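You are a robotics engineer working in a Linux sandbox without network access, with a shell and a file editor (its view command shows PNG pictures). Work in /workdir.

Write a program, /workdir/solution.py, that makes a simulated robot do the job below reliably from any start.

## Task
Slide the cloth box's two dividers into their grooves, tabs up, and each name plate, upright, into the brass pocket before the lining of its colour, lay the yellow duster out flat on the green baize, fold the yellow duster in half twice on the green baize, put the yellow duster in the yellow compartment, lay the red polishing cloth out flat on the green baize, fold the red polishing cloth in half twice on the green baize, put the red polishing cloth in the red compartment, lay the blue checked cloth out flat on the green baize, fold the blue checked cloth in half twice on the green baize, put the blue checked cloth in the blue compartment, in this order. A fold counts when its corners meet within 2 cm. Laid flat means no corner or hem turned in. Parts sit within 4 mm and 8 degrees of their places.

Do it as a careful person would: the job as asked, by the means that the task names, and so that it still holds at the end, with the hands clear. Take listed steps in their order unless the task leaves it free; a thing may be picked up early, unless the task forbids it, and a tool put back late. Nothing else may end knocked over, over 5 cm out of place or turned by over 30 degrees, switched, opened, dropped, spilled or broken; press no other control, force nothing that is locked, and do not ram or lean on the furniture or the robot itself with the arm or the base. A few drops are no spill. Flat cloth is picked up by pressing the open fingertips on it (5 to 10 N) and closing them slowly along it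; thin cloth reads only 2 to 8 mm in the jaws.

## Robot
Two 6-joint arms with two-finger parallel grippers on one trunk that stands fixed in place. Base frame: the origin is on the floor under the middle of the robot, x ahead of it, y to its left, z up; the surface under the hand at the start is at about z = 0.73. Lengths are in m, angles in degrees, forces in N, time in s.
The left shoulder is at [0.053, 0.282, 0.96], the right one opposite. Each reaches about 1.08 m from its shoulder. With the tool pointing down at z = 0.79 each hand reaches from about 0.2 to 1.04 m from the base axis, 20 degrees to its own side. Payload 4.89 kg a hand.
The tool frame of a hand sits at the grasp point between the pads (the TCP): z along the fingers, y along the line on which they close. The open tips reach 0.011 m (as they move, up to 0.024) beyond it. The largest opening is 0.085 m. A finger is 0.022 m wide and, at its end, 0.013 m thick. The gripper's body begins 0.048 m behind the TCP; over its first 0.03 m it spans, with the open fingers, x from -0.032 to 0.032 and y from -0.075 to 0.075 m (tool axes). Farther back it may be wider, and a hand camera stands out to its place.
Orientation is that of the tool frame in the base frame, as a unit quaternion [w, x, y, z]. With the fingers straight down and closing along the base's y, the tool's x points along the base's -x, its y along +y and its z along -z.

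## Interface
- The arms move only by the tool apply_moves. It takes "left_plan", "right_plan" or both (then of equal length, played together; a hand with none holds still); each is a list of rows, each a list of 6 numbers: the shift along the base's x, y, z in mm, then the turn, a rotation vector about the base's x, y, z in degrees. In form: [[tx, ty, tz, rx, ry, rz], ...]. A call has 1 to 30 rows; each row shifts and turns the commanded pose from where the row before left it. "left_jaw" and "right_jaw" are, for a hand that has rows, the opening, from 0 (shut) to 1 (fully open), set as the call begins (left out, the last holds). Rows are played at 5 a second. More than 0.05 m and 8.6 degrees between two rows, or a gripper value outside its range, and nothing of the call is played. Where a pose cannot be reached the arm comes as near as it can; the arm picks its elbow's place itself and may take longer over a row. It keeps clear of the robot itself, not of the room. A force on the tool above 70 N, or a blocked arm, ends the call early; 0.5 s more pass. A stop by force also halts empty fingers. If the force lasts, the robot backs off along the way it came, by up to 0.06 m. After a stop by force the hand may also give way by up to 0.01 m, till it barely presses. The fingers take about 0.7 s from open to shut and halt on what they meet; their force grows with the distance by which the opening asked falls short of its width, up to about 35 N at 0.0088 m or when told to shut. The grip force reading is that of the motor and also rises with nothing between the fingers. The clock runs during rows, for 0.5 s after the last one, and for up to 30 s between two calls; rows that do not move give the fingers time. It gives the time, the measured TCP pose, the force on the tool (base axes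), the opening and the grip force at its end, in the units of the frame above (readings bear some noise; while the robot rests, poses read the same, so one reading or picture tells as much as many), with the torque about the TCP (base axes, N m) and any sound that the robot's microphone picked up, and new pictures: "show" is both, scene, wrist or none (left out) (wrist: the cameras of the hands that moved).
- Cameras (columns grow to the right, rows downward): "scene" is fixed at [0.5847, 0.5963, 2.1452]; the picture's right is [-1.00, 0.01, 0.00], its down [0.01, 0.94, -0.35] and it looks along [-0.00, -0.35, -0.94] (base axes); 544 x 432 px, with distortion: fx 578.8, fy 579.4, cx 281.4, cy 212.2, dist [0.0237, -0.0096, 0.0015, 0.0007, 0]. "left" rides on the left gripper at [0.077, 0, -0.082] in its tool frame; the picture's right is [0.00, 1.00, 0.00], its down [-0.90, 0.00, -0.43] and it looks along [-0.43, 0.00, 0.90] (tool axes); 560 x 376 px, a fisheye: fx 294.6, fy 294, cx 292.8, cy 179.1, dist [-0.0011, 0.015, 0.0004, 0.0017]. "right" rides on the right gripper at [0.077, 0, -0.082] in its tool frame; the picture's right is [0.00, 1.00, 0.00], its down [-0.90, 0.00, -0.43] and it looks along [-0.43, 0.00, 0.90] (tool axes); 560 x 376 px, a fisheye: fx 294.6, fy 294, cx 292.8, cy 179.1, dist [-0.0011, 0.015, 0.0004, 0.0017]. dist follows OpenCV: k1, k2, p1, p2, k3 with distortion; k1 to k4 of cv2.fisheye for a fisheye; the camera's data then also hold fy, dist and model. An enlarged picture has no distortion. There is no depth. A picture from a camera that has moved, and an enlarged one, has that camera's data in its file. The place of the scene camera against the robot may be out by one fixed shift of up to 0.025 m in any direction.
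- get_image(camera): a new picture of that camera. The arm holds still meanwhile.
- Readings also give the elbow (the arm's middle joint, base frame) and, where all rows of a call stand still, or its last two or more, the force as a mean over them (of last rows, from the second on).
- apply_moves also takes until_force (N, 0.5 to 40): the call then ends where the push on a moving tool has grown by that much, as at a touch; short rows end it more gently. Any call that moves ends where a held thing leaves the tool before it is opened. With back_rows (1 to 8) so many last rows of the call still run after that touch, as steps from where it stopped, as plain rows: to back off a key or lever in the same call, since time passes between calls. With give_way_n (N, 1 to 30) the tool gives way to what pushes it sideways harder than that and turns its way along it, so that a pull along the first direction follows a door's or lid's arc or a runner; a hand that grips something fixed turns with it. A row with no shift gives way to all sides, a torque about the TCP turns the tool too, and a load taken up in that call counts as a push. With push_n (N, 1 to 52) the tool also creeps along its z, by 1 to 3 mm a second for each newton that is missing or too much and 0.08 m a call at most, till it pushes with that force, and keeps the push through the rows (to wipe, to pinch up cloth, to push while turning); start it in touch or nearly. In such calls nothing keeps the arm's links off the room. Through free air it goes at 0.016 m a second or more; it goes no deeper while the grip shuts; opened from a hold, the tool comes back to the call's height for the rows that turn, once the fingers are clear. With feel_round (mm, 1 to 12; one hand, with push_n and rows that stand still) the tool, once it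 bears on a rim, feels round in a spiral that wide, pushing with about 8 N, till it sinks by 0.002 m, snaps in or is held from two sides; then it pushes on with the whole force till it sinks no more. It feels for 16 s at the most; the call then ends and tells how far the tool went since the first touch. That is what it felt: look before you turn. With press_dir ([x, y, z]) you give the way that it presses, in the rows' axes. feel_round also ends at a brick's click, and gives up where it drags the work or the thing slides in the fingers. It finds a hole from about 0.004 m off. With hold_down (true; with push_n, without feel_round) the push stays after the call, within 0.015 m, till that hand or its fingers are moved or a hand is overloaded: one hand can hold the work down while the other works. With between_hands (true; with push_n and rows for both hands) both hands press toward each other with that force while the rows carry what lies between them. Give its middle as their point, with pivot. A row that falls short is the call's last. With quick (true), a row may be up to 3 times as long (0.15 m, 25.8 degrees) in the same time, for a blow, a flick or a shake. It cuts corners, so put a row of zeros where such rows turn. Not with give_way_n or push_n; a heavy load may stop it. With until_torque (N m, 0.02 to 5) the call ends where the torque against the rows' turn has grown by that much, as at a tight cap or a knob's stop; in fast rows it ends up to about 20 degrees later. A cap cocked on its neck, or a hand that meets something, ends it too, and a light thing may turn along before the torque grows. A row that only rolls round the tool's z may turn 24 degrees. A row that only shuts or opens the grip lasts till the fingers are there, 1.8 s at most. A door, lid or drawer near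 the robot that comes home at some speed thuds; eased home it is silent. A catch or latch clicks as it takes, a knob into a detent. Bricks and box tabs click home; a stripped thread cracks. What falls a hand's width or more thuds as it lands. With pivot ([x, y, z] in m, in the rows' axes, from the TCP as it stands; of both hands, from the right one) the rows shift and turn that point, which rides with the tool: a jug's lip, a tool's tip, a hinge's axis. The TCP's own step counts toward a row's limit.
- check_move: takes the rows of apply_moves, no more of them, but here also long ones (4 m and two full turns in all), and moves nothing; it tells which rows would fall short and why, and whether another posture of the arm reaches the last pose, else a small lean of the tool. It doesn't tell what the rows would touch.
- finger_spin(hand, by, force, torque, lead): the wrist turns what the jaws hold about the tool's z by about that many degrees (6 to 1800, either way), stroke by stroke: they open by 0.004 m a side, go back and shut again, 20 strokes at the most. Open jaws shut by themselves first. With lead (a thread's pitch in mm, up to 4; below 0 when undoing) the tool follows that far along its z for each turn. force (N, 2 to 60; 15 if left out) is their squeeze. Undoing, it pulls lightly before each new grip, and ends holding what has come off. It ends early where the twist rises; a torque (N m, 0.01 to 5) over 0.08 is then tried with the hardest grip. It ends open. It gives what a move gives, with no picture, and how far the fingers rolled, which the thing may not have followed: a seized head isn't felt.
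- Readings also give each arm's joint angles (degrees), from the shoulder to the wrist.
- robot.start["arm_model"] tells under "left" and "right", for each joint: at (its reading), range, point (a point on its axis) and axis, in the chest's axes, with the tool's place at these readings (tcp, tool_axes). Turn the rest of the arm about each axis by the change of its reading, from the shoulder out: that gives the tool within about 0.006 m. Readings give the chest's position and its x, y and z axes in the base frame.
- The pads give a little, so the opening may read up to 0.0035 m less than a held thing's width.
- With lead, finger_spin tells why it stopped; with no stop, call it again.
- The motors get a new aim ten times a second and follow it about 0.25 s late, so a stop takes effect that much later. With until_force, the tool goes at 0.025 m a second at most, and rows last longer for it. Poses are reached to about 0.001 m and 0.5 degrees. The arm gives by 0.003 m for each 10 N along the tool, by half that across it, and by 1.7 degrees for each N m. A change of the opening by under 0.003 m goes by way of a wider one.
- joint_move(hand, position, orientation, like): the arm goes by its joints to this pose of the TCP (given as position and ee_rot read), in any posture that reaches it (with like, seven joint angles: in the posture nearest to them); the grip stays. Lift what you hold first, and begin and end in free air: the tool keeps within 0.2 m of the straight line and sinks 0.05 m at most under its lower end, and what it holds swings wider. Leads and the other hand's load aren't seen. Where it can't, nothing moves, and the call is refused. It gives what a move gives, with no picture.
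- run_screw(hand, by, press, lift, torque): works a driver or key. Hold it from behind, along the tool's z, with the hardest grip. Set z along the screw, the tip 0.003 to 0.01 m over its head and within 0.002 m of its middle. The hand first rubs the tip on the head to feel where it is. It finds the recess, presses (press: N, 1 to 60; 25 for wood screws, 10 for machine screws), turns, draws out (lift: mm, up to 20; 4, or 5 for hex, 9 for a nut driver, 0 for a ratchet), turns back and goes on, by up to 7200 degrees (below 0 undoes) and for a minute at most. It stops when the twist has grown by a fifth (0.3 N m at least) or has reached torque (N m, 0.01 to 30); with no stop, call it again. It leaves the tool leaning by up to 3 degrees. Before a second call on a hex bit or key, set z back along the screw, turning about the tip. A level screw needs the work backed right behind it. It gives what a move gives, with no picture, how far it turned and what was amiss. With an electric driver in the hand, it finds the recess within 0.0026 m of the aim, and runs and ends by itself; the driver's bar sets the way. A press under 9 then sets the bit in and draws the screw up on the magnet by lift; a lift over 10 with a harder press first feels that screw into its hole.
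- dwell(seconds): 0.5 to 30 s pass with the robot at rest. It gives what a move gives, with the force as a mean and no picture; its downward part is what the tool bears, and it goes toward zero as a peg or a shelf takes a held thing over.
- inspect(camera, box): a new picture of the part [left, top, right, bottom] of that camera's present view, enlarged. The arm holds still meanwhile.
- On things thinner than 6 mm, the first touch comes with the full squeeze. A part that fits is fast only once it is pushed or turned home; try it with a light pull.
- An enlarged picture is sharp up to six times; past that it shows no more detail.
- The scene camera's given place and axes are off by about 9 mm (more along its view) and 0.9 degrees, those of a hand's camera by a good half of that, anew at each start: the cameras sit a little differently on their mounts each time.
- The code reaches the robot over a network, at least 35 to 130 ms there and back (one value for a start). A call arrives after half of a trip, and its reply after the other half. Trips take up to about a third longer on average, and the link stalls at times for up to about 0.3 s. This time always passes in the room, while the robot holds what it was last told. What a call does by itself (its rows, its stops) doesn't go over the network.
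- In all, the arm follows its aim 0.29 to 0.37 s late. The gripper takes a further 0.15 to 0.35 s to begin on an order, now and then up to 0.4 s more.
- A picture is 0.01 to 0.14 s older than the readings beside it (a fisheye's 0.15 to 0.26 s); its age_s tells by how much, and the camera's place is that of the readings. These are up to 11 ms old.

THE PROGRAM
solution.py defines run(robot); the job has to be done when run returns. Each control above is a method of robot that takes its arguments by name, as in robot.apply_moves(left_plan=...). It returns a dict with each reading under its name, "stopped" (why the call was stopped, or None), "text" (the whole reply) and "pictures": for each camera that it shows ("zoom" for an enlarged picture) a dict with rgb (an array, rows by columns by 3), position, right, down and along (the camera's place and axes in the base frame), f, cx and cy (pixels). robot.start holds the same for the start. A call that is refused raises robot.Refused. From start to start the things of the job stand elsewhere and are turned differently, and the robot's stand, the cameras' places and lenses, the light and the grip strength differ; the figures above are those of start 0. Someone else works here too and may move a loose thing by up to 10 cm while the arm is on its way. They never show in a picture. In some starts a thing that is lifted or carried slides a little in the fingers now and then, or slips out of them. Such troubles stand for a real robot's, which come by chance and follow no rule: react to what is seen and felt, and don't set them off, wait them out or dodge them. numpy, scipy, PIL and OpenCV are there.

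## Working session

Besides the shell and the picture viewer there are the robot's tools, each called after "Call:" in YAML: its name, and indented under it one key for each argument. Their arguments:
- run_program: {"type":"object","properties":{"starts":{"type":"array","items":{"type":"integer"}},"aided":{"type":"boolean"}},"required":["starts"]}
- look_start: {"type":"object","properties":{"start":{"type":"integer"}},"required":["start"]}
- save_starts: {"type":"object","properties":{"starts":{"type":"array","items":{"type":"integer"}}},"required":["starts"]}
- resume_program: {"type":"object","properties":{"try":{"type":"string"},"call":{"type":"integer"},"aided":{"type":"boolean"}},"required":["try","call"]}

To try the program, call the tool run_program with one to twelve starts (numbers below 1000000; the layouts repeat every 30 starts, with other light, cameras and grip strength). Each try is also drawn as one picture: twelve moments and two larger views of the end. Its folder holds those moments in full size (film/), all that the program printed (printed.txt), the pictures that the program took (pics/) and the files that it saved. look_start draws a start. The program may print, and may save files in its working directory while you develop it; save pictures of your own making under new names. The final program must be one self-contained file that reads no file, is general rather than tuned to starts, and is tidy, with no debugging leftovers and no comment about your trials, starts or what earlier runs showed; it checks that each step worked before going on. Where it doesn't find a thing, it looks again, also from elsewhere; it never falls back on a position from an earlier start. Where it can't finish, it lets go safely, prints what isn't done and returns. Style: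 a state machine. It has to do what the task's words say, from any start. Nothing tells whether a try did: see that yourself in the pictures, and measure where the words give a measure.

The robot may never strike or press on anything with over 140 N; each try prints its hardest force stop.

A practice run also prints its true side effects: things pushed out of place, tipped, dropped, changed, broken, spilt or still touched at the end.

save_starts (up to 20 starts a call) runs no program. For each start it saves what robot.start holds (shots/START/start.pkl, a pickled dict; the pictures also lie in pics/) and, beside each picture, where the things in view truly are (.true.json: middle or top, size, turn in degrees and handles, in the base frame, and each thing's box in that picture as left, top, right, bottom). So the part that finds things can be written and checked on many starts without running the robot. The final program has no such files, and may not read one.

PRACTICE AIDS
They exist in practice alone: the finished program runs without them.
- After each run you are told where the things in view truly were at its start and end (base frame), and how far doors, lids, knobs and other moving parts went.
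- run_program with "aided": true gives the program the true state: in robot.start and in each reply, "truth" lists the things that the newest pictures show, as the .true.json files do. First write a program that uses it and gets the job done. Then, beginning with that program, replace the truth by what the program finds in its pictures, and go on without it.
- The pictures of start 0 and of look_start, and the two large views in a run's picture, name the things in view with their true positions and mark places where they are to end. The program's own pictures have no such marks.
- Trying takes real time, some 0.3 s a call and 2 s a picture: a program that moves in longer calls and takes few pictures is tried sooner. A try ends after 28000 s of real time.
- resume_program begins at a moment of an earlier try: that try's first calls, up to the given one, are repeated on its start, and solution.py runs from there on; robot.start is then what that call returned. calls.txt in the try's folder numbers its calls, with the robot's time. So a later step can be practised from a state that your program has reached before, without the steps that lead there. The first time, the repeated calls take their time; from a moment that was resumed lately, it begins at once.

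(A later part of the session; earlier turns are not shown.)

```bash
cd /workdir; cat src/f_pair.py src/g_cloth.py
```

```text
# ---------------------------------------------------------------- both hands on a cloth

LEANS = sorted(product(range(-30, 50, 10), repeat=2), key=lambda leans: leans[0] ** 2 + leans[1] ** 2)
LOOSE = 0.018
SPARE = 0.008
PINCH = 0.044


class Stand(namedtuple("Stand", "x y height angle span tilt", defaults=[0.0])):
    """A place of the two hands side by side, their fingers closing across the line between them.

    x, y is the middle between the fingertips, height their height over the table, angle the
    heading from the right to the left, and tilt how far the fingers point to the pair's front.
    """

    @staticmethod
    def on(left, right, height=0.0):
        return Stand(*(left + right)[:2] / 2, height, 90 + wrap(heading(left - right) - 90),
                     np.linalg.norm((left - right)[:2]))

    @property
    def middle(self):
        return np.array([self.x, self.y])

    @property
    def front(self):
        return toward(self.angle - 90)

    def point(self, hand):
        return self.middle + toward(self.angle) * SIDE[hand] * self.span / 2

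    def moved(self, by=(0.0, 0.0), **changes):
        return self._replace(x=self.x + by[0], y=self.y + by[1], **changes)

    def toward(self, other, share):
        return Stand(*(np.array(self) + share * (np.array(other) - self)))


class Pair:
    """The two hands working together on the table."""

    def __init__(self, body, table):
        self.body, self.table = body, table
        self.leans = None

    def present(self):
        left, right = (self.body.pose(hand)([0, 0, tip_reach(0)]) for hand in HANDS)
        return Stand.on(left, right, (left[2] + right[2]) / 2 - self.table.level)

    def hand_at(self, hand, stand, lean, opening):
        """A hand's pose at a stand, leaning so far outward; off the table it tilts as need be."""
        inward = stand.angle - (180 if hand == "left" else 0)
        point = at(stand.point(hand), self.table.level + stand.height)
        for more in (0,) if stand.height < 0.002 else (0, 12, -12, 24, -24, 36, -36):
            r = turn(at(-toward(stand.angle), 0) * (stand.tilt + more)) @ pointing(inward, lean, inward)
            pose = tips_at(point, r, opening)
            if self.body.reaches(hand, pose) and (stand.height > 0.1 or self.body.room(pose, opening) > 0.004):
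                return pose
        return None

    def unbroken(self, hand, poses):
        """Whether the wrist can go from each of these poses to the next without turning the long way round."""
        return np.all(np.abs(np.diff([self.body.arms[hand].yaw(pose) for pose in poses])) < 150)

    def plan(self, stands, openings, leans=None):
        """The least leans with which both hands can take these stands, and their poses there; or None."""
        known = {}

        def path(hand, lean):
            if (hand, lean) not in known:
                poses = list(takewhile(bool, (self.hand_at(hand, s, lean, w) for s, w in zip(stands, openings))))
                known[hand, lean] = poses if len(poses) == len(stands) and self.unbroken(hand, poses) else None
            return known[hand, lean]

        for left, right in ([leans] if leans else []) + LEANS:
            if path("left", left) and path("right", right):
                paths = {"left": path("left", left), "right": path("right", right)}
                if all(self.body.clearance(dict(zip(HANDS, poses))) > 0.003 for poses in zip(*paths.values())):
                    return (left, right), paths
        return None

    def route(self, stands, opening=0.0, start=None, leans=None):
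        """The leans and paths that take the hands from start through these stands, or None."""
        marks = []
        for last, stand in zip([start or self.present(), *stands], stands):
            count = int(abs(stand.angle - last.angle) // 30) + 1
            marks += [last.toward(stand, (k + 1) / count) for k in range(count)]
        planned = self.plan(marks, [opening] * len(marks), leans)
        if planned:
            return planned
        paths = {hand: [] for hand in HANDS}
        for mark in marks:
            planned = self.plan([mark], [opening], leans if mark.height < 0.07 else None)
            if planned is None:
                return None
            for hand in HANDS:
                paths[hand] += planned[1][hand]
        return (planned[0], paths) if all(self.unbroken(hand, paths[hand]) for hand in HANDS) else None

    def on_table(self, stand):
        """The stand and opening for a pinch in which no finger comes down beyond the table's near edge."""
        inward = stand.front * np.sign(stand.front[0])
        beyond = self.table.near + 0.004 - min(stand.point(hand)[0] for hand in HANDS) + inward[0] * PINCH / 2
        narrowing = np.clip(beyond / max(inward[0], 0.3), 0, PINCH / 2)
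        return stand.moved(inward * narrowing / 2), PINCH - narrowing

    def prepare(self, stand, onward):
        """Choose leans for a pinch at a stand; tells whether the hands can get there and go on from it."""
        stand, opening = self.on_table(stand)
        planned = abs(stand.angle - 90) < 115 and opening > 0.027 and self.plan([stand, stand], [opening, 0])
        route = planned and self.route([stand.moved(height=0.09), stand, *onward], leans=planned[0])
        if route and self.body.passable({hand: [pose.shifted([0, -0.006 * SIDE[hand], 0]) for pose in path]
                                         for hand, path in route[1].items()}):
            self.leans = planned[0]
            return True
        return False

    def move(self, stands, opening=0.0, brisk=False, **how):
        """Go through stands, keeping the present leans where that can be done."""
        route = self.route(stands, opening, leans=self.leans)
        if route is None:
            raise Trouble("the two hands cannot go that way together")
        self.leans, paths = route
        (self.body.hurry if brisk else self.body.travel)(paths, **how)

    def to_lookout(self):
        """Bring the empty hands over the baize, each camera over its half."""
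        here, there = self.present(), Stand(*self.table.middle, 0.27, 90, 0.19)
        wide = {hand: WIDEST for hand in HANDS}
        route = here.span < 0.4 and self.route([here.moved(height=max(here.height, 0.11)), there])
        if route and self.body.passable(route[1]):
            self.body.hurry(route[1], jaws=wide, rest=2)
        else:
            self.table.send({hand: path[0] for hand, path in self.plan([there], [0])[1].items()}, jaws=wide, rest=2)
        self.leans = None

    def pinch(self, stand, inward=None):
        """Pinch at a stand. Given the way into the cloth, the inner fingers pin it and the outer ones scoop."""
        (stand, opening), leans = self.on_table(stand), self.leans
        self.move([stand.moved(height=0.09)], opening, brisk=True, jaws={hand: opening for hand in HANDS}, rest=1)
        self.leans = leans
        self.move([stand.moved(height=0.02), stand.moved(height=0.0005)], opening, step=0.025)
        if inward is None:
            self.body.pinch(HANDS)
        else:
            self.body.press(HANDS)
            self.body.sweep({hand: -inward for hand in HANDS}, opening, 0)
        if not all(self.body.loaded(hand) for hand in HANDS):
            raise Trouble("the cloth was not caught by both hands")

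    def stretch(self):
        """Draw the hands apart until the cloth is taut; gives their span."""
        if self.body.shift({hand: [0, 0.1 * SIDE[hand], 0] for hand in HANDS}, step=0.005, until_force=2):
            raise Trouble("the cloth did not come taut between the hands")
        return self.present().span

    def let_go(self, stand, way):
        """Ease the fingers open, and draw them off so that what they held falls that way."""
        self.body.stay(HANDS, 1, jaw=LOOSE)
        offs = [stand.moved(way * far, height=stand.height + 0.025) for far in (0.03, 0.02, 0.01, 0.0)]
        roomy = (off for off in offs if self.plan([stand.toward(off, 0.5), off], [LOOSE + SPARE] * 2))
        self.move([next(roomy, offs[-1])], LOOSE, step=0.013)

    def ironing(self, stand, way, width):
        """The stand from which to iron a hem that was laid down at another, and the plan for a stroke so wide."""
        start = stand.moved(-0.014 * way, height=0.0005, tilt=0.0)
        return start, self.plan([start, start.moved(way * width / 2)], [0, width], self.leans)

    def iron(self, stand, way):
        """Pin the cloth with the rear fingers, and stroke the front ones out over its hem as far as there is room."""
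        for width in (0.034, 0.028, 0.023, 0.017, 0.011):
            start, planned = self.ironing(stand, way, width)
            if planned:
                self.leans = planned[0]
                self.move([start.moved(height=0.035)], jaws={hand: 0 for hand in HANDS}, rest=1)
                self.move([start], step=0.015)
                self.body.press(HANDS)
                self.body.sweep({hand: way for hand in HANDS}, 0, width)
                self.body.shift({hand: 0.04 * UP for hand in HANDS})
                return

    def drag(self, points, shifts):
        """Slide the uppermost cloth at a left and a right point by these shifts; tells whether that was in reach."""
        start, end = Stand.on(*points), Stand.on(*points + shifts)
        planned = self.plan([start, end], [0, 0])
        if not planned:
            return False
        self.move([start.moved(height=0.09)], brisk=True, jaws={hand: 0 for hand in HANDS}, rest=1)
        self.leans = planned[0]
        self.move([start.moved(height=0.02), start.moved(height=0.002)], step=0.025)
        self.body.drag(dict(zip(HANDS, shifts)))
        return True


# ---------------------------------------------------------------- one hand on a cloth

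BITE = 0.032
THICKEST_GRIP = 0.0068


class Single:
    """One hand working on the table, its fingers closing along a given way."""

    def __init__(self, body, table, hand, way, quarter, floor=0.0):
        """quarter is the hand's yaw counted from the way, 90 or -90; floor is the height of what the cloth lies on."""
        self.body, self.table, self.hand = body, table, hand
        self.way, self.quarter, self.level = way, quarter, table.level + floor

    def tips(self, point, height, lean=0.0, opening=0.0):
        """The pose with the fingertips over a point, pointing along the way by lean; None if it cannot be taken."""
        for roll in (0, 10, -10, 20, -20, 30, -30):
            r = turn(at(self.way, 0) * roll) @ pointing(heading(self.way) + self.quarter, lean, heading(self.way))
            pose = tips_at(at(point, self.level + height), r, opening)
            if self.body.reaches(self.hand, pose) and self.body.room(pose, opening) > 0.003:
                return pose
        return None

    def awkwardness(self, poses):
        """How far the poses lean and turn the wrist; infinite if they cannot be taken one after the other."""
        if not all(poses):
            return np.inf
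        arm = self.body.arms[self.hand]
        yaws = np.array([arm.yaw(pose) - arm.heading(pose) for pose in poses])
        if np.any(np.abs(np.diff(yaws)) > 170):
            return np.inf
        return np.mean([abs(pose.r[2, 0]) for pose in poses]) * 200 + np.abs(yaws).max() / 10

    def over_edge(self, edge, layers):
        """The poses that bring the open fingers down on an edge that the way leads into, the outer one on the table."""
        return [self.tips(edge + self.way * (BITE - PINCH / 2), height, 1.5 + 0.75 * layers, PINCH)
                for height in (0.1, 0.025, 0.001)]

    def scoop(self, edge, layers):
        """Pin the cloth with the inner finger, and scoop all layers of its edge up against it with the outer one.

        A thick grip is a wad that leaves some layers loose: that is stroked out, and the edge is taken a little off.
        """
        body, hand = self.body, self.hand
        self.table.bring(hand, self.over_edge(edge, layers)[0], PINCH, rest=1)
        for aside in (0.0, 0.007, -0.007):
            down = self.over_edge(edge + across(self.way) * aside + self.way * aside / 2, layers)[1:]
            if not all(down):
                break
            body.travel({hand: down}, step=0.025)
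            body.press([hand])
            body.sweep({hand: -self.way}, PINCH, 0)
            dbg("grip", "scoop", body.opening(hand))  #DBG
            if body.loaded(hand) and body.opening(hand) < THICKEST_GRIP:
                return
            body.sweep({hand: -self.way}, 0, PINCH)
            body.shift({hand: 0.025 * UP})
        raise Missed("the cloth's edge was not caught")

    def let_go(self):
        self.body.stay([self.hand], 1, jaw=0.022)
        self.body.shift({self.hand: at(self.way * 0.036, 0.022)}, step=0.013)

    def touch(self, point, opening=0.0):
        """Bear down with one fingertip at a point, and the other one that far on along the way."""
        body, hand = self.body, self.hand
        above, *down = (self.tips(point + self.way * opening / 2, height, 0, opening) for height in (0.035, 0.015, 0.002))
        if not (above and all(down)):
            raise Trouble("the hand cannot come down on that part of the cloth")
        if body.is_at(hand, above, 0.09, 50):
            body.travel({hand: [above]}, jaws={hand: opening}, rest=1)
        else:
            self.table.bring(hand, above, opening, rest=1)
        body.travel({hand: down}, step=0.02)
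        body.press([hand])

    def stroke(self, point, *openings):
        """Pin the cloth at a point with one finger, and stroke along the way with the other, from opening to opening."""
        self.touch(point, openings[0])
        for first, last in zip(openings, openings[1:]):
            self.body.sweep({self.hand: self.way}, first, last)
        self.body.shift({self.hand: 0.04 * UP})


def handiest(body, table, point, way, opening=0.0, floor=0.0):
    """The hand, and its turn, that works most easily at a point with its fingers closing along a way; or None."""
    def cost(single):
        poses = [single.tips(point + way * opening * share, height, 0, opening * 2 * share)
                 for share, height in ((0, 0.1), (0, 0.002), (0.25, 0.002), (0.5, 0.002), (0.5, 0.04))]
        return single.awkwardness(poses) - 60 * SIDE[single.hand] * (point[1] - table.middle[1] / 2)

    best = min((Single(body, table, hand, way, quarter, floor) for hand, quarter in product(HANDS, (90, -90))), key=cost)
    return best if cost(best) < np.inf else None
# ---------------------------------------------------------------- a cloth

SIDE_LENGTH = 0.272
HEM_INSET = 0.008
END_INSET = 0.016
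HEM_BEYOND_TIPS = 0.038
# The fingertips' way as they turn a strip's end over: the share of the way, their height and their lean.
TURNING = ((0.07, 0.03, 0), (0.26, 0.07, -12), (0.5, 0.088, -28), (0.79, 0.066, -40), (0.96, 0.026, -40), (1, 0.012, -40))
# The fingertips' way as they lift a folded cloth (into it, up) and as they lay it down (from the compartment's middle, up).
LIFTING = ((0.02, 0.05), (0.07, 0.13), (0.08, 0.22))
LAYING = ((-0.058, 0.22), (-0.058, 0.145), (-0.08, 0.118), (-0.04, 0.092), (0.008, 0.042), (0.022, 0.017), (0.04, 0.015))
LEAVING = ((0.05, 0.04), (0.03, 0.1), (-0.04, 0.14))

Hold = namedtuple("Hold", "kind a b inward")


def squareness(corner):
    """How much a bend of the outline looks like one of the cloth's own corners, from 0 to 1."""
    shortest = min(length for _, length in corner.legs)
    return float(np.exp(-((corner.angle - 92) / 20) ** 2 - (corner.blunt / 0.015) ** 2) * min(1, shortest / 0.05))


def on_hem(kind, a, b, inward):
    """The hold of a hem by its two ends."""
    way = unit(b - a)
    inward = across(way) * np.sign(across(way) @ inward)
    return Hold(kind, a + END_INSET * way + HEM_INSET * inward, b - END_INSET * way + HEM_INSET * inward, inward)


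def holds(outline, rng):
    """Ways to take hold of a cloth that is not yet flat, each with how promising it is."""
    for p, q in combinations(outline.corners, 2):
        way, length = unit(q.tip - p.tip), np.linalg.norm(q.tip - p.tip)
        (u, _), (p_in, _) = sorted(p.legs, key=lambda leg: -leg[0] @ way)
        (v, _), (q_in, _) = sorted(q.legs, key=lambda leg: leg[0] @ way)
        straight = min(u @ way, -v @ way) > np.cos(np.radians(18)) and p_in @ q_in > 0
        score = min(squareness(p), squareness(q)) * np.exp(-((length - SIDE_LENGTH + 0.004) / 0.018) ** 2)
        if straight and score > 0.15:
            hold = on_hem("hem", p.tip, q.tip, p_in + q_in)
            yield 3 + score + 0.3 * hold.inward[0] + rng.uniform(0, 0.15), hold
    for p, q in sides(outline.quadrilateral()) if outline.area > 0.045 else ():
        ends = [outline.corner_near(point, 0.02) for point in (p, q)]
        score = sum(squareness(end) for end in ends if end) / 2 + rng.uniform(0, 0.3)
        if 0.21 < np.linalg.norm(q - p) < 0.3:
            yield 1.3 + score, on_hem("side", p, q, outline.middle - p)
    for corner in outline.corners:
        for (u, run), (v, other) in (corner.legs, corner.legs[::-1]):
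            if run > 0.12 and squareness(corner) > 0.1:
                score = squareness(corner) * rng.uniform(0.3, 0.6) + 6 * min(run, 0.22) + 4 * min(other, 0.15) - 0.6
                yield score, on_hem("leg", corner.tip, corner.tip + u * min(run, rng.uniform(0.2, 0.25)), v)
    for angle in rng.uniform(0, 180, 6):
        reach = outline.points @ toward(angle)
        a, b = (p + 0.018 * unit(outline.middle - p) for p in outline.points[[np.argmin(reach), np.argmax(reach)]])
        yield 0.65 + np.linalg.norm(a - b), Hold("span", a, b, None)


class Cloth:
    """One cloth, and the moves that lay it out."""

    def __init__(self, name, colour, body, table, box):
        self.name, self.colour, self.body, self.table, self.box = name, colour, body, table, box
        self.pair = Pair(body, table)
        self.rng = np.random.default_rng(0)
        self.middle = None
        self.tried = []
        self.missed = False

    def outline(self, views, plan):
        allowed = ~self.box.lining(self.colour, plan)
        return Outline(patch_of(self.colour, views, plan, [self.table.visible(view, plan) & allowed for view in views]), plan)

    def spot(self, views):
        """Search the table for it in these views."""
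        low, high = self.table.bounds
        try:
            outline = self.outline(views, Plan(low - 0.03, high + 0.03, self.table.level + 0.01, 0.003))
            self.middle = outline.middle if outline.area > 0.0015 else None
        except Astray:
            self.middle = None

    def find(self):
        """Its outline from near; if it is not where it was last seen, search the table and look again."""
        for ahead in (0.0, 0.15, -0.06, None):
            if self.middle is not None:
                views = self.table.close_views(at(self.middle, self.table.level), 0.35, 0.14)
                with suppress(Astray):
                    outline = self.outline(views, Plan(self.middle - 0.22, self.middle + 0.22, self.table.level + 0.008, 0.001))
                    if outline.area > (0.004 if ahead == 0 else 0.0012):
                        return outline
            if ahead is not None:
                self.spot(self.table.overview(ahead))
        raise Trouble(f"the {self.name} was not found")

    def look(self, height=0.002):
        """Its outline on the baize, and the views of both hands that show it."""
        middle = self.table.middle
        self.pair.to_lookout()
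        views = [self.body.look(hand) for hand in HANDS]
        if not self.box.fit(views):
            self.box.locate()
            self.pair.to_lookout()
        outline = self.outline(views, Plan(middle - (0.22, 0.27), middle + (0.22, 0.27), self.table.level + height, 0.001))
        self.middle = outline.middle
        if outline.area < 0.004 or outline.cut_off(views):
            raise Astray(f"the {self.name} is not on the baize")
        return outline, views

    def is_open(self, outline):
        """Whether it lies on the baize at its full size, but perhaps for a small corner."""
        tips, missing = outline.squared()
        dbg("open?", round(outline.area, 4), np.array([np.linalg.norm(a - b) for a, b in sides(tips)]), missing, round(outline.straying(tips), 4), (np.abs(tips - self.table.middle) - BAIZE_HALF).max(0))  #DBG
        return (outline.area > 0.0704 - 1.5 * missing.max() ** 2 and min(np.linalg.norm(a - b) for a, b in sides(tips)) > SIDE_LENGTH - 0.011
                and outline.straying(tips) < max(0.011, missing.max()) and missing.max() < 0.032
                and np.all(np.abs(tips - self.table.middle) < np.array(BAIZE_HALF) + 0.013))

    def smooth(self, tip, missing):
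        """Unroll a corner that is turned in: draw it inward, and stroke it out again; tells whether there was room."""
        way = unit(np.sign(tip - self.middle))
        pin, width = tip - way * min(2 * missing + 0.05, 0.085), min(2 * missing + 0.045, 0.08)
        single = handiest(self.body, self.table, pin, way, width)
        if single:
            self.tried.append("corner")
            single.stroke(pin, 0.032, 0.008, width)
        return bool(single)

    def ends(self, outline):
        """Places to pinch a heap at, as (point, way into it); those farthest from its middle tend to come first."""
        picks = {int(np.argmax(outline.points @ toward(angle))) for angle in range(0, 360, 20)}
        ends = sorted(outline.points[list(picks)],
                      key=lambda p: -np.linalg.norm(p - outline.middle) * self.rng.uniform(0.85, 1.15))
        places = [(p + 0.022 * unit(outline.middle - p), unit(outline.middle - p)) for p in ends]
        places += [(outline.middle, toward(angle)) for angle in (0, 90)]
        return [(point, way) for point, way in places
                if all(self.table.supports([point - way * PINCH / 2, point + way * PINCH / 2], 0.003))]

    def catch(self, outline):
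        """Pinch a heap by an end with one hand; gives the hand."""
        body, table = self.body, self.table
        for point, inward in self.ends(outline):
            options = []
            for hand, quarter in product(HANDS, (90, -90)):
                single = Single(body, table, hand, inward, quarter)
                poses = [single.tips(point, height, 2, PINCH) for height in (0.1, 0.025, 0.01)]
                options.append((single.awkwardness(poses) - 60 * SIDE[hand] * (point[1] - table.middle[1] / 2), hand, poses))
            cost, hand, poses = min(options, key=lambda option: option[0])
            if cost == np.inf:
                continue
            dbg_outline("heap", outline, [point])  #DBG
            table.bring(hand, poses[0], PINCH, onward=[Pose(table.at(0, -0.18 * SIDE[hand]))])
            body.travel({hand: poses[1:2]}, step=0.03)
            body.shift({hand: -0.032 * UP}, step=0.005, until_force=4)
            body.press([hand])
            body.sweep({hand: -inward}, PINCH, 0)
            body.shift({hand: 0.06 * UP})
            if not body.loaded(hand):
                raise Trouble("the heap was not caught")
            return hand
        raise Trouble("there is no room to take hold of the heap")

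    def trail(self, hand):
        """Let the cloth hang from one hand, and trail it across the baize."""
        body, table, side = self.body, self.table, SIDE[hand]
        here = body.pose(hand)
        table.make_way(hand, Pose(table.at(0, -0.18 * side)))
        marks = [table.at(-0.02, 0.19 * side, 0.39), table.at(-0.02, 0.17 * side, 0.3),
                 table.at(-0.02, -0.08 * side, 0.07), table.at(-0.02, -0.15 * side, 0.04)]
        path = [body.stance(hand, at(here.p, table.level + 0.39), body.arms[hand].yaw(here))]
        body.travel({hand: path + [body.stance(hand, mark) for mark in marks]})
        body.stay([hand], 1, jaw=0.02)
        body.shift({hand: [0, -0.03 * side, 0]})
        body.shift({hand: 0.08 * UP})

    def put_down(self):
        """Free the hands; if one has the cloth up in the air, it lays it on the baize first."""
        body, level = self.body, self.table.level
        holding = [hand for hand in HANDS if body.loaded(hand) and body.pose(hand).p[2] > level + 0.12][:1]
        others = [hand for hand in HANDS if hand not in holding]
        body.stay(others, 1, jaw=0.03)
        for hand in others:
            body.follow({hand: [self.table.raised(hand, body.pose(hand))]})
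        self.table.untangle()
        for hand in holding:
            self.trail(hand)

    def hanging(self, stand):
        slack = max(stand.span - 0.02, 0.09)
        return [stand.moved(height=0.06), stand.moved(height=0.2, span=slack),
                Stand(self.table.middle[0] - 0.11, self.table.middle[1], 0.29, 90, slack)]

    def spread(self, outline):
        """Make one attempt to lay the cloth flat, by the most promising hold that the hands can take."""
        def promise(entry):
            score, hold = entry
            return score - (0.8 if outline.area < 0.06 else 0.1) * self.tried[-3:].count(hold.kind) ** 2 / 2

        promising = [entry for entry in holds(outline, self.rng) if promise(entry) > -1 and outline.area > 0.016]
        for _, hold in sorted(promising, key=promise, reverse=True):
            for stand in sorted((Stand.on(hold.a, hold.b), Stand.on(hold.b, hold.a)), key=lambda s: abs(s.angle - 90)):
                if self.missed and hold.inward is not None:
                    stand = stand._replace(tilt=3 * np.sign(hold.inward @ stand.front))
                if self.pair.prepare(stand, self.hanging(stand)):
                    dbg_outline(self.colour, outline, [hold.a, hold.b], hold.kind)  #DBG
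                    dbg("hold", hold.kind, np.array(stand), self.missed)  #DBG
                    self.tried.append(hold.kind)
                    return self.lay(hold, stand)
        self.tried.append("heap")
        return self.trail(self.catch(outline))

    def landing(self, span, whole_hem):
        """The farthest stand at which a held edge can be let go, with room left to iron it or to take it again."""
        pair, (x, y) = self.pair, self.table.middle
        for far in np.arange(0.106 if whole_hem else 0.09, 0, -0.003):
            end = Stand(x + far, y, 0.01, 90, span)
            if whole_hem:
                roomy = far < 0.078 or pair.ironing(end, toward(0), 0.023)[1]
            else:
                roomy = far < 0.05 or pair.plan([end.moved((0.025, 0), height=0)], [PINCH])
            if roomy and pair.plan([end], [LOOSE + SPARE / 2]):
                break
        return end

    def lay(self, hold, stand):
        """Pinch at a stand, let the cloth hang taut between the hands, and trail it down on the baize."""
        pair = self.pair
        scooping, self.missed = self.missed, True
        pair.pinch(stand, hold.inward if scooping else None)
        *lift, hang = self.hanging(stand)
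        pair.move(lift, step=0.05)
        self.missed = False
        pair.leans = None
        pair.move([hang], step=0.05, rest=2)
        span = max(pair.stretch(), stand.span) - 0.006
        dbg("taut", stand.span, span)  #DBG
        whole_hem = hold.kind in ("hem", "side", "leg") and 0.21 < span < 0.26
        end = self.landing(span, whole_hem)
        back = self.table.near - 0.02 if whole_hem else self.table.middle[0] - 0.155
        pair.move([end._replace(x=back, height=0.28), end._replace(x=back, height=0.235),
                   end.moved((-0.065, 0), height=0.04), end], step=0.04)
        pair.let_go(end, toward(0))
        if whole_hem:
            pair.iron(end, toward(0))
```

```bash
cd /workdir; cat src/h_fold.py src/z_job.py
```

```text
# ---------------------------------------------------------------- folding and stowing

def is_packet(whole, top):
    """Whether a cloth's outline and its top layer are those of one that is folded twice."""
    return np.all(np.abs(np.array(whole.size()) - SIDE_LENGTH / 2) < 0.026) and top.area > 0.0125


class Folder:
    """Folds a cloth that lies flat, keeping track of its four corners, and puts it in the box."""

    def __init__(self, cloth, flat):
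        self.cloth, self.body, self.table, self.pair = cloth, cloth.body, cloth.table, cloth.pair
        near_right, far_right, far_left, near_left = flat.squared()[0]
        self.lower = np.array([far_left, far_right])
        self.upper = np.array([near_left, near_right])
        self.whole = flat
        self.way = self.end = self.mending = None
        self.hand = self.empty = self.open_corner = None

    def examine(self):
        """Look at the folded cloth; gives its top layer."""
        self.whole, views = self.cloth.look(0.004)
        frame = [at(point, self.table.level) for point in self.whole.frame()]
        return top_layer([self.body.zoom(view, frame) for view in views], self.cloth.colour, self.whole)

    def fold_once(self):
        """Take the near hem by its ends, and turn it over onto the far one."""
        pair = self.pair
        hold = on_hem("hem", *self.upper, self.lower[0] - self.upper[0])
        goal = on_hem("hem", *self.lower, -hold.inward)
        stand, way = Stand.on(hold.a, hold.b), -goal.inward
        end = Stand.on(goal.a, goal.b).moved(-way * (HEM_BEYOND_TIPS - HEM_INSET), height=0.01, span=stand.span)
        arc = [stand.toward(end, share).moved(height=height)
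               for share, height in ((0.25, 0.04), (0.5, 0.085), (0.73, 0.07), (0.93, 0.025))] + [end]
        if not pair.prepare(stand, arc):
            raise Trouble("the first fold is out of the hands' reach")
        dbg("fold one", way, np.array(stand), np.array(end), pair.leans)  #DBG
        pair.pinch(stand, hold.inward)
        pair.move(arc, step=0.025, rest=1)
        pair.let_go(end, way)
        pair.iron(end, way)

    def first_gap(self):
        """How far apart the corners are that the first fold should bring together."""
        top = self.examine()
        self.upper = top.own_corners()[[2, 1]]
        self.lower = np.array([self.whole.within(corner) for corner in self.lower])
        gap = max(scatter(corners) for corners in zip(self.upper, self.lower, self.whole.quadrilateral()[[2, 1]]))
        width, length = self.whole.size()
        dbg("GAP1", round(gap, 4), (self.upper - self.lower).ravel(), top.squared()[1][[2, 1]], round(width, 4), round(length, 4))  #DBG
        dbg_outline("strip", top, [*self.upper, *self.lower], f"{gap * 1000:.0f}")  #DBG
        neat = abs(width - SIDE_LENGTH / 2) < 0.022 and abs(length - SIDE_LENGTH) < 0.025 and top.area > 0.028
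        return gap if neat else np.inf

    def match_first(self):
        """Slide the upper corners onto the lower ones."""
        for inset in (0.024, 0.04, 0.06, 0.08):
            if self.pair.drag(self.upper - [[inset, 0.022], [inset, -0.022]], self.lower - self.upper - [0.002, 0]):
                break

    def fold_twice(self):
        """Take one end of the strip by its middle, and turn it over onto the other end."""
        ends = sorted(self.whole.ends(), key=lambda point: -point[1])
        options = []
        for index, hand, quarter in product((0, 1), HANDS, (90, -90)):
            near, far = ends[1 - index], ends[index]
            single = Single(self.body, self.table, hand, unit(far - near), quarter)
            start, end = near + single.way * BITE, far - single.way * BITE
            arc = [single.tips(start + share * (end - start), height, lean) for share, height, lean in TURNING]
            cost = single.awkwardness(single.over_edge(near, 2) + arc) - 3 * SIDE[hand] * single.way[1]
            options.append((cost, single, index, near, end, arc))
        cost, single, self.end, near, end, arc = min(options, key=lambda option: option[0])
        if cost == np.inf:
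            raise Trouble("the second fold is out of the hands' reach")
        dbg("fold two", single.hand, single.way, single.quarter, cost)  #DBG
        self.way = single.way
        single.scoop(near, 2)
        self.body.travel({single.hand: arc}, step=0.025, rest=1)
        single.let_go()
        single.stroke(end - 0.018 * single.way, 0, 0.048)

    def four_corners(self, top):
        """The corners of the twice folded cloth, from its top layer down.

        Those of the lower half are where they were last seen, unless one of them shows elsewhere.
        """
        uppermost, outermost = top.own_corners()[2 - self.end], self.whole.quadrilateral()[2 - self.end]
        under = (self.upper - self.lower)[1 - self.end]
        turned = np.array([uppermost, self.whole.within(uppermost + under - 2 * (under @ self.way) * self.way)])
        lying = np.array([self.whole.within(corners[self.end]) for corners in (self.upper, self.lower)])
        if np.linalg.norm(turned - outermost, axis=1).min() > 0.007:
            lying += min(outermost - lying, key=np.linalg.norm)
        return np.vstack([turned, lying])

    def second_gap(self):
        """How far apart the four corners are; notes the top layer's corner and the shift that would mend that."""
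        top = self.examine()
        corners = self.four_corners(top)
        gap = scatter([*corners, self.whole.quadrilateral()[2 - self.end]])
        dbg("GAP2", round(gap, 4), (corners[:3] - corners[3]).ravel(), top.squared()[1][2 - self.end], np.array(self.whole.size()), top.area)  #DBG
        dbg_outline("packet", top, corners, f"{gap * 1000:.0f}")  #DBG
        self.mending = corners[0], corners[2:].mean(axis=0) - corners[:2].mean(axis=0), 0.0
        return gap if is_packet(self.whole, top) else np.inf

    def match_second(self):
        """Slide the upper half onto the lower one."""
        corner, shift, floor = self.mending
        point = corner + unit(self.whole.middle - corner) * 0.04
        single = handiest(self.body, self.table, point, self.way, floor=floor)
        if single:
            single.touch(point)
            self.body.drag({single.hand: shift})

    def carrying(self, edge):
        """The hand that takes the folded cloth by its open edge, and its ways up and down into the compartment."""
        place = self.cloth.box.compartment(self.cloth.colour)
        way = place.r[:2, 1] * np.sign(place.r[0, 1])
        options = []
        for hand, quarter in product(HANDS, (90, -90)):
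            taker = Single(self.body, self.table, hand, -self.way, quarter)
            layer = Single(self.body, self.table, hand, way, -quarter)
            up = [taker.tips(edge + taker.way * (BITE + far), height) for far, height in LIFTING]
            for lean in range(0, 49, 8):
                down = [layer.tips(place.p[:2] + way * far, height, lean, LOOSE) for far, height in LAYING + LEAVING]
                if all(down):
                    options.append((taker.awkwardness(taker.over_edge(edge, 4) + up + down) + lean, taker, up, down))
                    break
        cost, *best = min(options, key=lambda option: option[0], default=[np.inf])
        if cost == np.inf:
            raise Trouble(f"no hand can take the {self.cloth.name} to its compartment")
        self.open_corner = way + np.sign(across(self.way)[0]) * across(way)
        dbg("carry", best[0].hand, best[0].quarter, cost, swing_and_twist(best[2][-1].r), self.open_corner)  #DBG
        return best

    def view_into_box(self):
        """An enlargement of the compartment, from over it."""
        body, box, hand = self.body, self.cloth.box, self.hand
        for _ in range(2):
            self.table.bring(hand, body.viewpoint(hand, box.compartment(self.cloth.colour).p, 0.26, 0, 8), WIDEST, rest=2)
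            view = body.look(hand)
            if box.fit([view]):
                return body.zoom(view, box.compartment(self.cloth.colour)(rectangle(0.09, 0.09, 0.02)), 0.03)
            box.locate()
        raise Trouble(f"the {self.cloth.colour} compartment was not made out")

    def stow(self):
        """Let the folded cloth hang from its open edge, so that no layer can slip, and lay it down in its compartment."""
        body = self.body
        edge = self.whole.edge_middles(self.way, self.whole.frame().mean(axis=0))[1]
        self.hand = self.carrying(edge)[0].hand
        self.empty = self.view_into_box()
        taker, up, down = self.carrying(edge)
        hand = taker.hand
        self.table.make_way(hand, *down)
        taker.scoop(edge, 4)
        body.travel({hand: up}, step=0.03)
        body.travel({hand: down[:1]}, step=0.035, rest=2)
        body.travel({hand: down[1:3]}, step=0.02)
        body.travel({hand: down[3:len(LAYING)]}, step=0.01, until_force=10)
        body.stay([hand], 1, jaw=LOOSE)
        body.travel({hand: down[len(LAYING):]}, step=0.02)

    def stowed_gap(self):
        """How far the top layer's corner is from those under it, as the cloth lies in its compartment."""
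        view, colour = self.view_into_box(), self.cloth.colour
        place = self.cloth.box.compartment(colour)
        plan = Plan(place.p[:2] - 0.125, place.p[:2] + 0.125, place.p[2] + 0.004, 0.001)
        now, before = (cv2.GaussianBlur(seen.colours(plan.points), (0, 0), 1) for seen in (view, self.empty))
        gain = np.max((now + 4) / (before + 4), axis=-1)
        wood = np.float32(coloured(before, "mahogany") & coloured(now, "mahogany"))
        light = cv2.GaussianBlur(gain * wood, (0, 0), 25) / (cv2.GaussianBlur(wood, (0, 0), 25) + 1e-9)
        floor, label = (plan.region(place(rectangle(*half))) for half in ((0.084, 0.0875), (0.0525, 0.056)))
        mask = coloured(now, colour) & floor & ((gain > 1.09 * light) | label)
        _S["picture"] = now * (0.6 + 0.4 * mask[..., None])  #DBG
        dbg("STOWED", colour, place.p, place.yaw)  #DBG
        patch = biggest_patch(morph(morph(mask, cv2.MORPH_OPEN, 3), cv2.MORPH_CLOSE, 7))
        self.whole = Outline(morph(morph(patch, cv2.MORPH_CLOSE, 21), cv2.MORPH_OPEN, 9), plan)
        dbg_outline("stowed", self.whole)  #DBG
        top = top_layer([view], colour, self.whole)
        upper, lower = (max(corners, key=lambda corner: corner @ self.open_corner)
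                        for corners in (top.own_corners(), self.whole.quadrilateral()))
        self.mending, self.way = (upper, lower - upper, FLOOR + 0.002), place.r[:2, 0]
        dbg("GAP3", round(np.linalg.norm(lower - upper), 4), upper - lower, np.array(self.whole.size()), top.area, self.whole.middle - place.p[:2])  #DBG
        dbg_outline("boxed", top, [upper, lower], f"{np.linalg.norm(lower - upper) * 1000:.0f}")  #DBG
        return np.linalg.norm(lower - upper) if is_packet(self.whole, top) else np.inf
# ---------------------------------------------------------------- the job

CLOTHS = {"yellow": "yellow duster", "red": "red polishing cloth", "blue": "blue checked cloth"}
MOST_SETBACKS = 25
MOST_LAYS = 45
MOST_SEARCHES = 20
# The gaps between a fold's corners above which it is mended a first, a second and a last time.
ON_BAIZE = (0.009, 0.014, 0.017)
IN_BOX = (0.016, 0.018, 0.018)
# What the measuring can raise on a picture that does not show what was expected.
MISREADINGS = (ValueError, LookupError, cv2.error)


class State(Enum):
    SURVEY = auto()
    NEXT = auto()
    TAKE = auto()
    GAUGE = auto()
    INSERT = auto()
    PRESS = auto()
    SEARCH = auto()
    PICK_UP = auto()
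    HAND_OVER = auto()
    LAY_DOWN = auto()
    FETCH = auto()
    SPREAD = auto()
    FOLD_ONCE = auto()
    CHECK_STRIP = auto()
    FOLD_TWICE = auto()
    CHECK_PACKET = auto()
    STOW = auto()
    CHECK_STOWED = auto()
    RECOVER = auto()
    GIVE_UP = auto()
    LEAVE = auto()
    DONE = auto()


class Job:
    """The state machine: each state has a method of its name, which gives the next state."""

    def __init__(self, robot):
        self.body = body = Body(robot)
        self.table = table = Table(body)
        self.box = Box(body, table)
        slotted_block, plate_block = SlottedBlock(body, table), PlateBlock(body, table)
        dividers = [divider("first divider"), divider("second divider")]
        plates = [plate(colour) for colour in COLOURS]
        self.holders = [self.box, slotted_block, plate_block]
        self.blocks = {**dict.fromkeys(dividers, slotted_block), **dict.fromkeys(plates, plate_block)}
        self.cloths = [Cloth(name, colour, body, table, self.box) for colour, name in CLOTHS.items()]
        self.to_do = dividers + plates + self.cloths
        self.fitter = self.folder = self.found = None
        self.setbacks = self.searches = 0
        self.fallback, self.wedged = State.FETCH, False

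    @property
    def thing(self):
        return self.to_do[0]

    def run(self):
        state = State.SURVEY
        while state is not State.DONE:
            dbg("STATE", state.name, self.to_do and self.thing.name)  #DBG
            try:
                state = getattr(self, state.name.lower())()
            except (Trouble, self.body.robot.Refused, *MISREADINGS) as trouble:
                state = self.after_trouble(state, trouble)

    def after_trouble(self, state, trouble):
        print(f"{state.name}: {trouble}")
        dbg("TROUBLE", state.name, trouble)  #DBG
        self.setbacks += 1
        if state is not State.RECOVER:
            self.fallback = self.fallback_from(state, trouble)
        if state in (State.GIVE_UP, State.LEAVE):
            return State.LEAVE if state is State.GIVE_UP else State.DONE
        return State.RECOVER if self.setbacks <= MOST_SETBACKS else State.GIVE_UP

    def fallback_from(self, state, trouble):
        """Where the work on a cloth goes on after a trouble."""
        if isinstance(trouble, Astray):
            return State.FETCH
        if isinstance(trouble, Missed) and self.setbacks % 4:
            return State.CHECK_STRIP if state is State.FOLD_TWICE else State.CHECK_PACKET
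        if state in (State.CHECK_STRIP, State.CHECK_PACKET, State.CHECK_STOWED) and self.setbacks % 4:
            return state
        return State.FETCH if state in (State.FETCH, State.STOW, State.CHECK_STOWED) else State.SPREAD

    def finished(self):
        self.to_do.pop(0)
        self.setbacks = self.searches = 0
        return State.NEXT

    def survey(self):
        self.table.survey()
        views = self.table.overview()
        for holder in self.holders:
            holder.spot(views)
        self.box.locate()
        for cloth in self.cloths:
            cloth.spot(views)
        return State.NEXT

    def next(self):
        self.fitter = self.folder = None
        if not self.to_do:
            return State.LEAVE
        if isinstance(self.thing, Cloth):
            return State.FETCH
        self.fitter = Retriever(self.body, self.table, self.box, self.thing)
        return State.TAKE

    def free_seats(self):
        if self.thing.colour in self.box.pockets:
            return [self.box.pockets[self.thing.colour]]
        return [groove for groove in self.box.grooves
                if all(np.linalg.norm(groove.p - seat.p) > 0.01 for seat in self.box.parts.values())]

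    def take(self):
        block = self.blocks[self.thing]
        block.stock(block.locate(), [part for part in self.to_do if self.blocks.get(part) is block])
        if self.thing not in block.parts:
            raise Astray(f"the {self.thing.name} is not in the {block.name}")
        self.fitter.take(block, self.free_seats())
        return State.GAUGE if self.fitter.grasp.width > self.thing.thickness else State.INSERT

    def gauge(self):
        self.fitter.gauge()
        return State.INSERT if self.fitter.sits_well() else State.LAY_DOWN

    def insert(self):
        self.fitter.approach()
        if not self.fitter.insert():
            raise Trouble(f"the {self.thing.name} did not go in")
        return State.PRESS

    def press(self):
        height = self.fitter.press_home()
        self.wedged = height > 0.002
        if not -0.0055 < height <= 0.002:
            raise Astray(f"the {self.thing.name} is not home in its seat")
        self.box.parts[self.thing] = self.fitter.grasp.seat
        self.box.put(self.box.place)
        dbg("SEATED", self.thing.name, height)  #DBG
        return self.finished()

    def search(self):
        self.searches += 1
        if self.searches > MOST_SEARCHES:
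            return State.GIVE_UP
        self.blocks[self.thing].give(self.thing)
        lower_hand = min((self.body.pose(hand).p for hand in HANDS), key=lambda point: point[2])
        finder = Finder(self.body, self.table, self.box, self.thing, self.searches)
        self.found = finder.find(at(lower_hand, self.table.level + 0.02), (0.0, 0.0, 0.0, 0.15)[self.searches % 4])
        if not self.found:
            return State.TAKE
        if not self.wedged and self.fitter.is_in_seat(self.found[0]):
            return State.PRESS
        return State.PICK_UP

    def pick_up(self):
        place, top_known = self.found
        seats, self.wedged = self.free_seats() if top_known else [], False
        if not self.fitter.pick_up(place, seats):
            self.fitter.nudge(place)
            return State.SEARCH
        return State.GAUGE if self.fitter.grasp.seat else State.HAND_OVER

    def hand_over(self):
        other = self.fitter.taking_over(self.fitter.grasp, self.free_seats())
        if not other:
            return State.LAY_DOWN
        self.fitter.hand_over(other)
        return State.GAUGE

    def lay_down(self):
        self.fitter.lay_down()
        return State.SEARCH

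    def fetch(self):
        cloth = self.thing
        cloth.trail(cloth.catch(cloth.find()))
        return State.SPREAD

    def spread(self):
        cloth = self.thing
        outline, _ = cloth.look()
        if cloth.is_open(outline):
            tips, missing = outline.squared()
            if missing.max() < 0.005:
                dbg_outline("flat", outline, tips, "flat")  #DBG
                dbg("FLAT", cloth.tried)  #DBG
                self.folder = Folder(cloth, outline)
                return State.FOLD_ONCE
            dbg_outline("ear", outline, tips, "ear")  #DBG
            dbg("ear", missing)  #DBG
            if cloth.tried[-2:] != ["corner"] * 2 and cloth.smooth(tips[np.argmax(missing)], missing.max()):
                return State.SPREAD
        if len(cloth.tried) > MOST_LAYS:
            return State.GIVE_UP
        cloth.spread(outline)
        return State.SPREAD

    def matched(self, measure, mend, limits):
        """Measure a fold, and mend it while its gap is over each limit in turn; tells whether the last one is kept."""
        gap = measure()
        for limit in limits:
            if not limit < gap < 0.05:
                break
            mend()
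            gap, before = measure(), gap
            if before < gap <= limits[-1]:
                break
        return gap <= limits[-1]

    def fold_once(self):
        self.folder.fold_once()
        return State.CHECK_STRIP

    def check_strip(self):
        return State.FOLD_TWICE if self.matched(self.folder.first_gap, self.folder.match_first, ON_BAIZE) else State.SPREAD

    def fold_twice(self):
        self.folder.fold_twice()
        return State.CHECK_PACKET

    def check_packet(self):
        return State.STOW if self.matched(self.folder.second_gap, self.folder.match_second, ON_BAIZE) else State.SPREAD

    def stow(self):
        self.folder.stow()
        return State.CHECK_STOWED

    def check_stowed(self):
        if not self.matched(self.folder.stowed_gap, self.folder.match_second, IN_BOX):
            if _S.get("lenient"): dbg("BADSTOW"); return self.finished()  #DBG
            raise Astray(f"the {self.thing.name} does not lie well in its compartment")
        return self.finished()

    def recover(self):
        body = self.body
        if not self.box.place:
            return State.SURVEY
        if isinstance(self.thing, Cloth):
            self.thing.put_down()
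            return self.fallback
        if self.fitter.is_held():
            body.shift({self.fitter.hand: 0.05 * UP}, step=0.01)
            return State.GAUGE if self.fitter.grasp.seat and self.setbacks % 4 else State.LAY_DOWN
        for hand in HANDS:
            if body.loaded(hand):
                body.stay([hand], 1, jaw=body.opening(hand) + 0.012)
            body.follow({hand: [self.table.raised(hand, body.pose(hand))]}, step=0.02)
        self.table.untangle()
        return State.TAKE if self.thing in self.blocks[self.thing].parts and self.setbacks % 2 else State.SEARCH

    def give_up(self):
        print("Not done:", ", ".join(thing.name for thing in self.to_do))
        if isinstance(self.thing, Cloth):
            self.thing.put_down()
        elif self.fitter and self.fitter.is_held():
            self.fitter.lay_down()
        return State.LEAVE

    def leave(self):
        for hand in filter(self.body.loaded, HANDS):
            self.table.set_down(hand)
        self.table.send({hand: self.table.waiting_pose(hand) for hand in HANDS}, {hand: WIDEST for hand in HANDS})
        return State.DONE


def run(robot):
    Job(robot).run()
```

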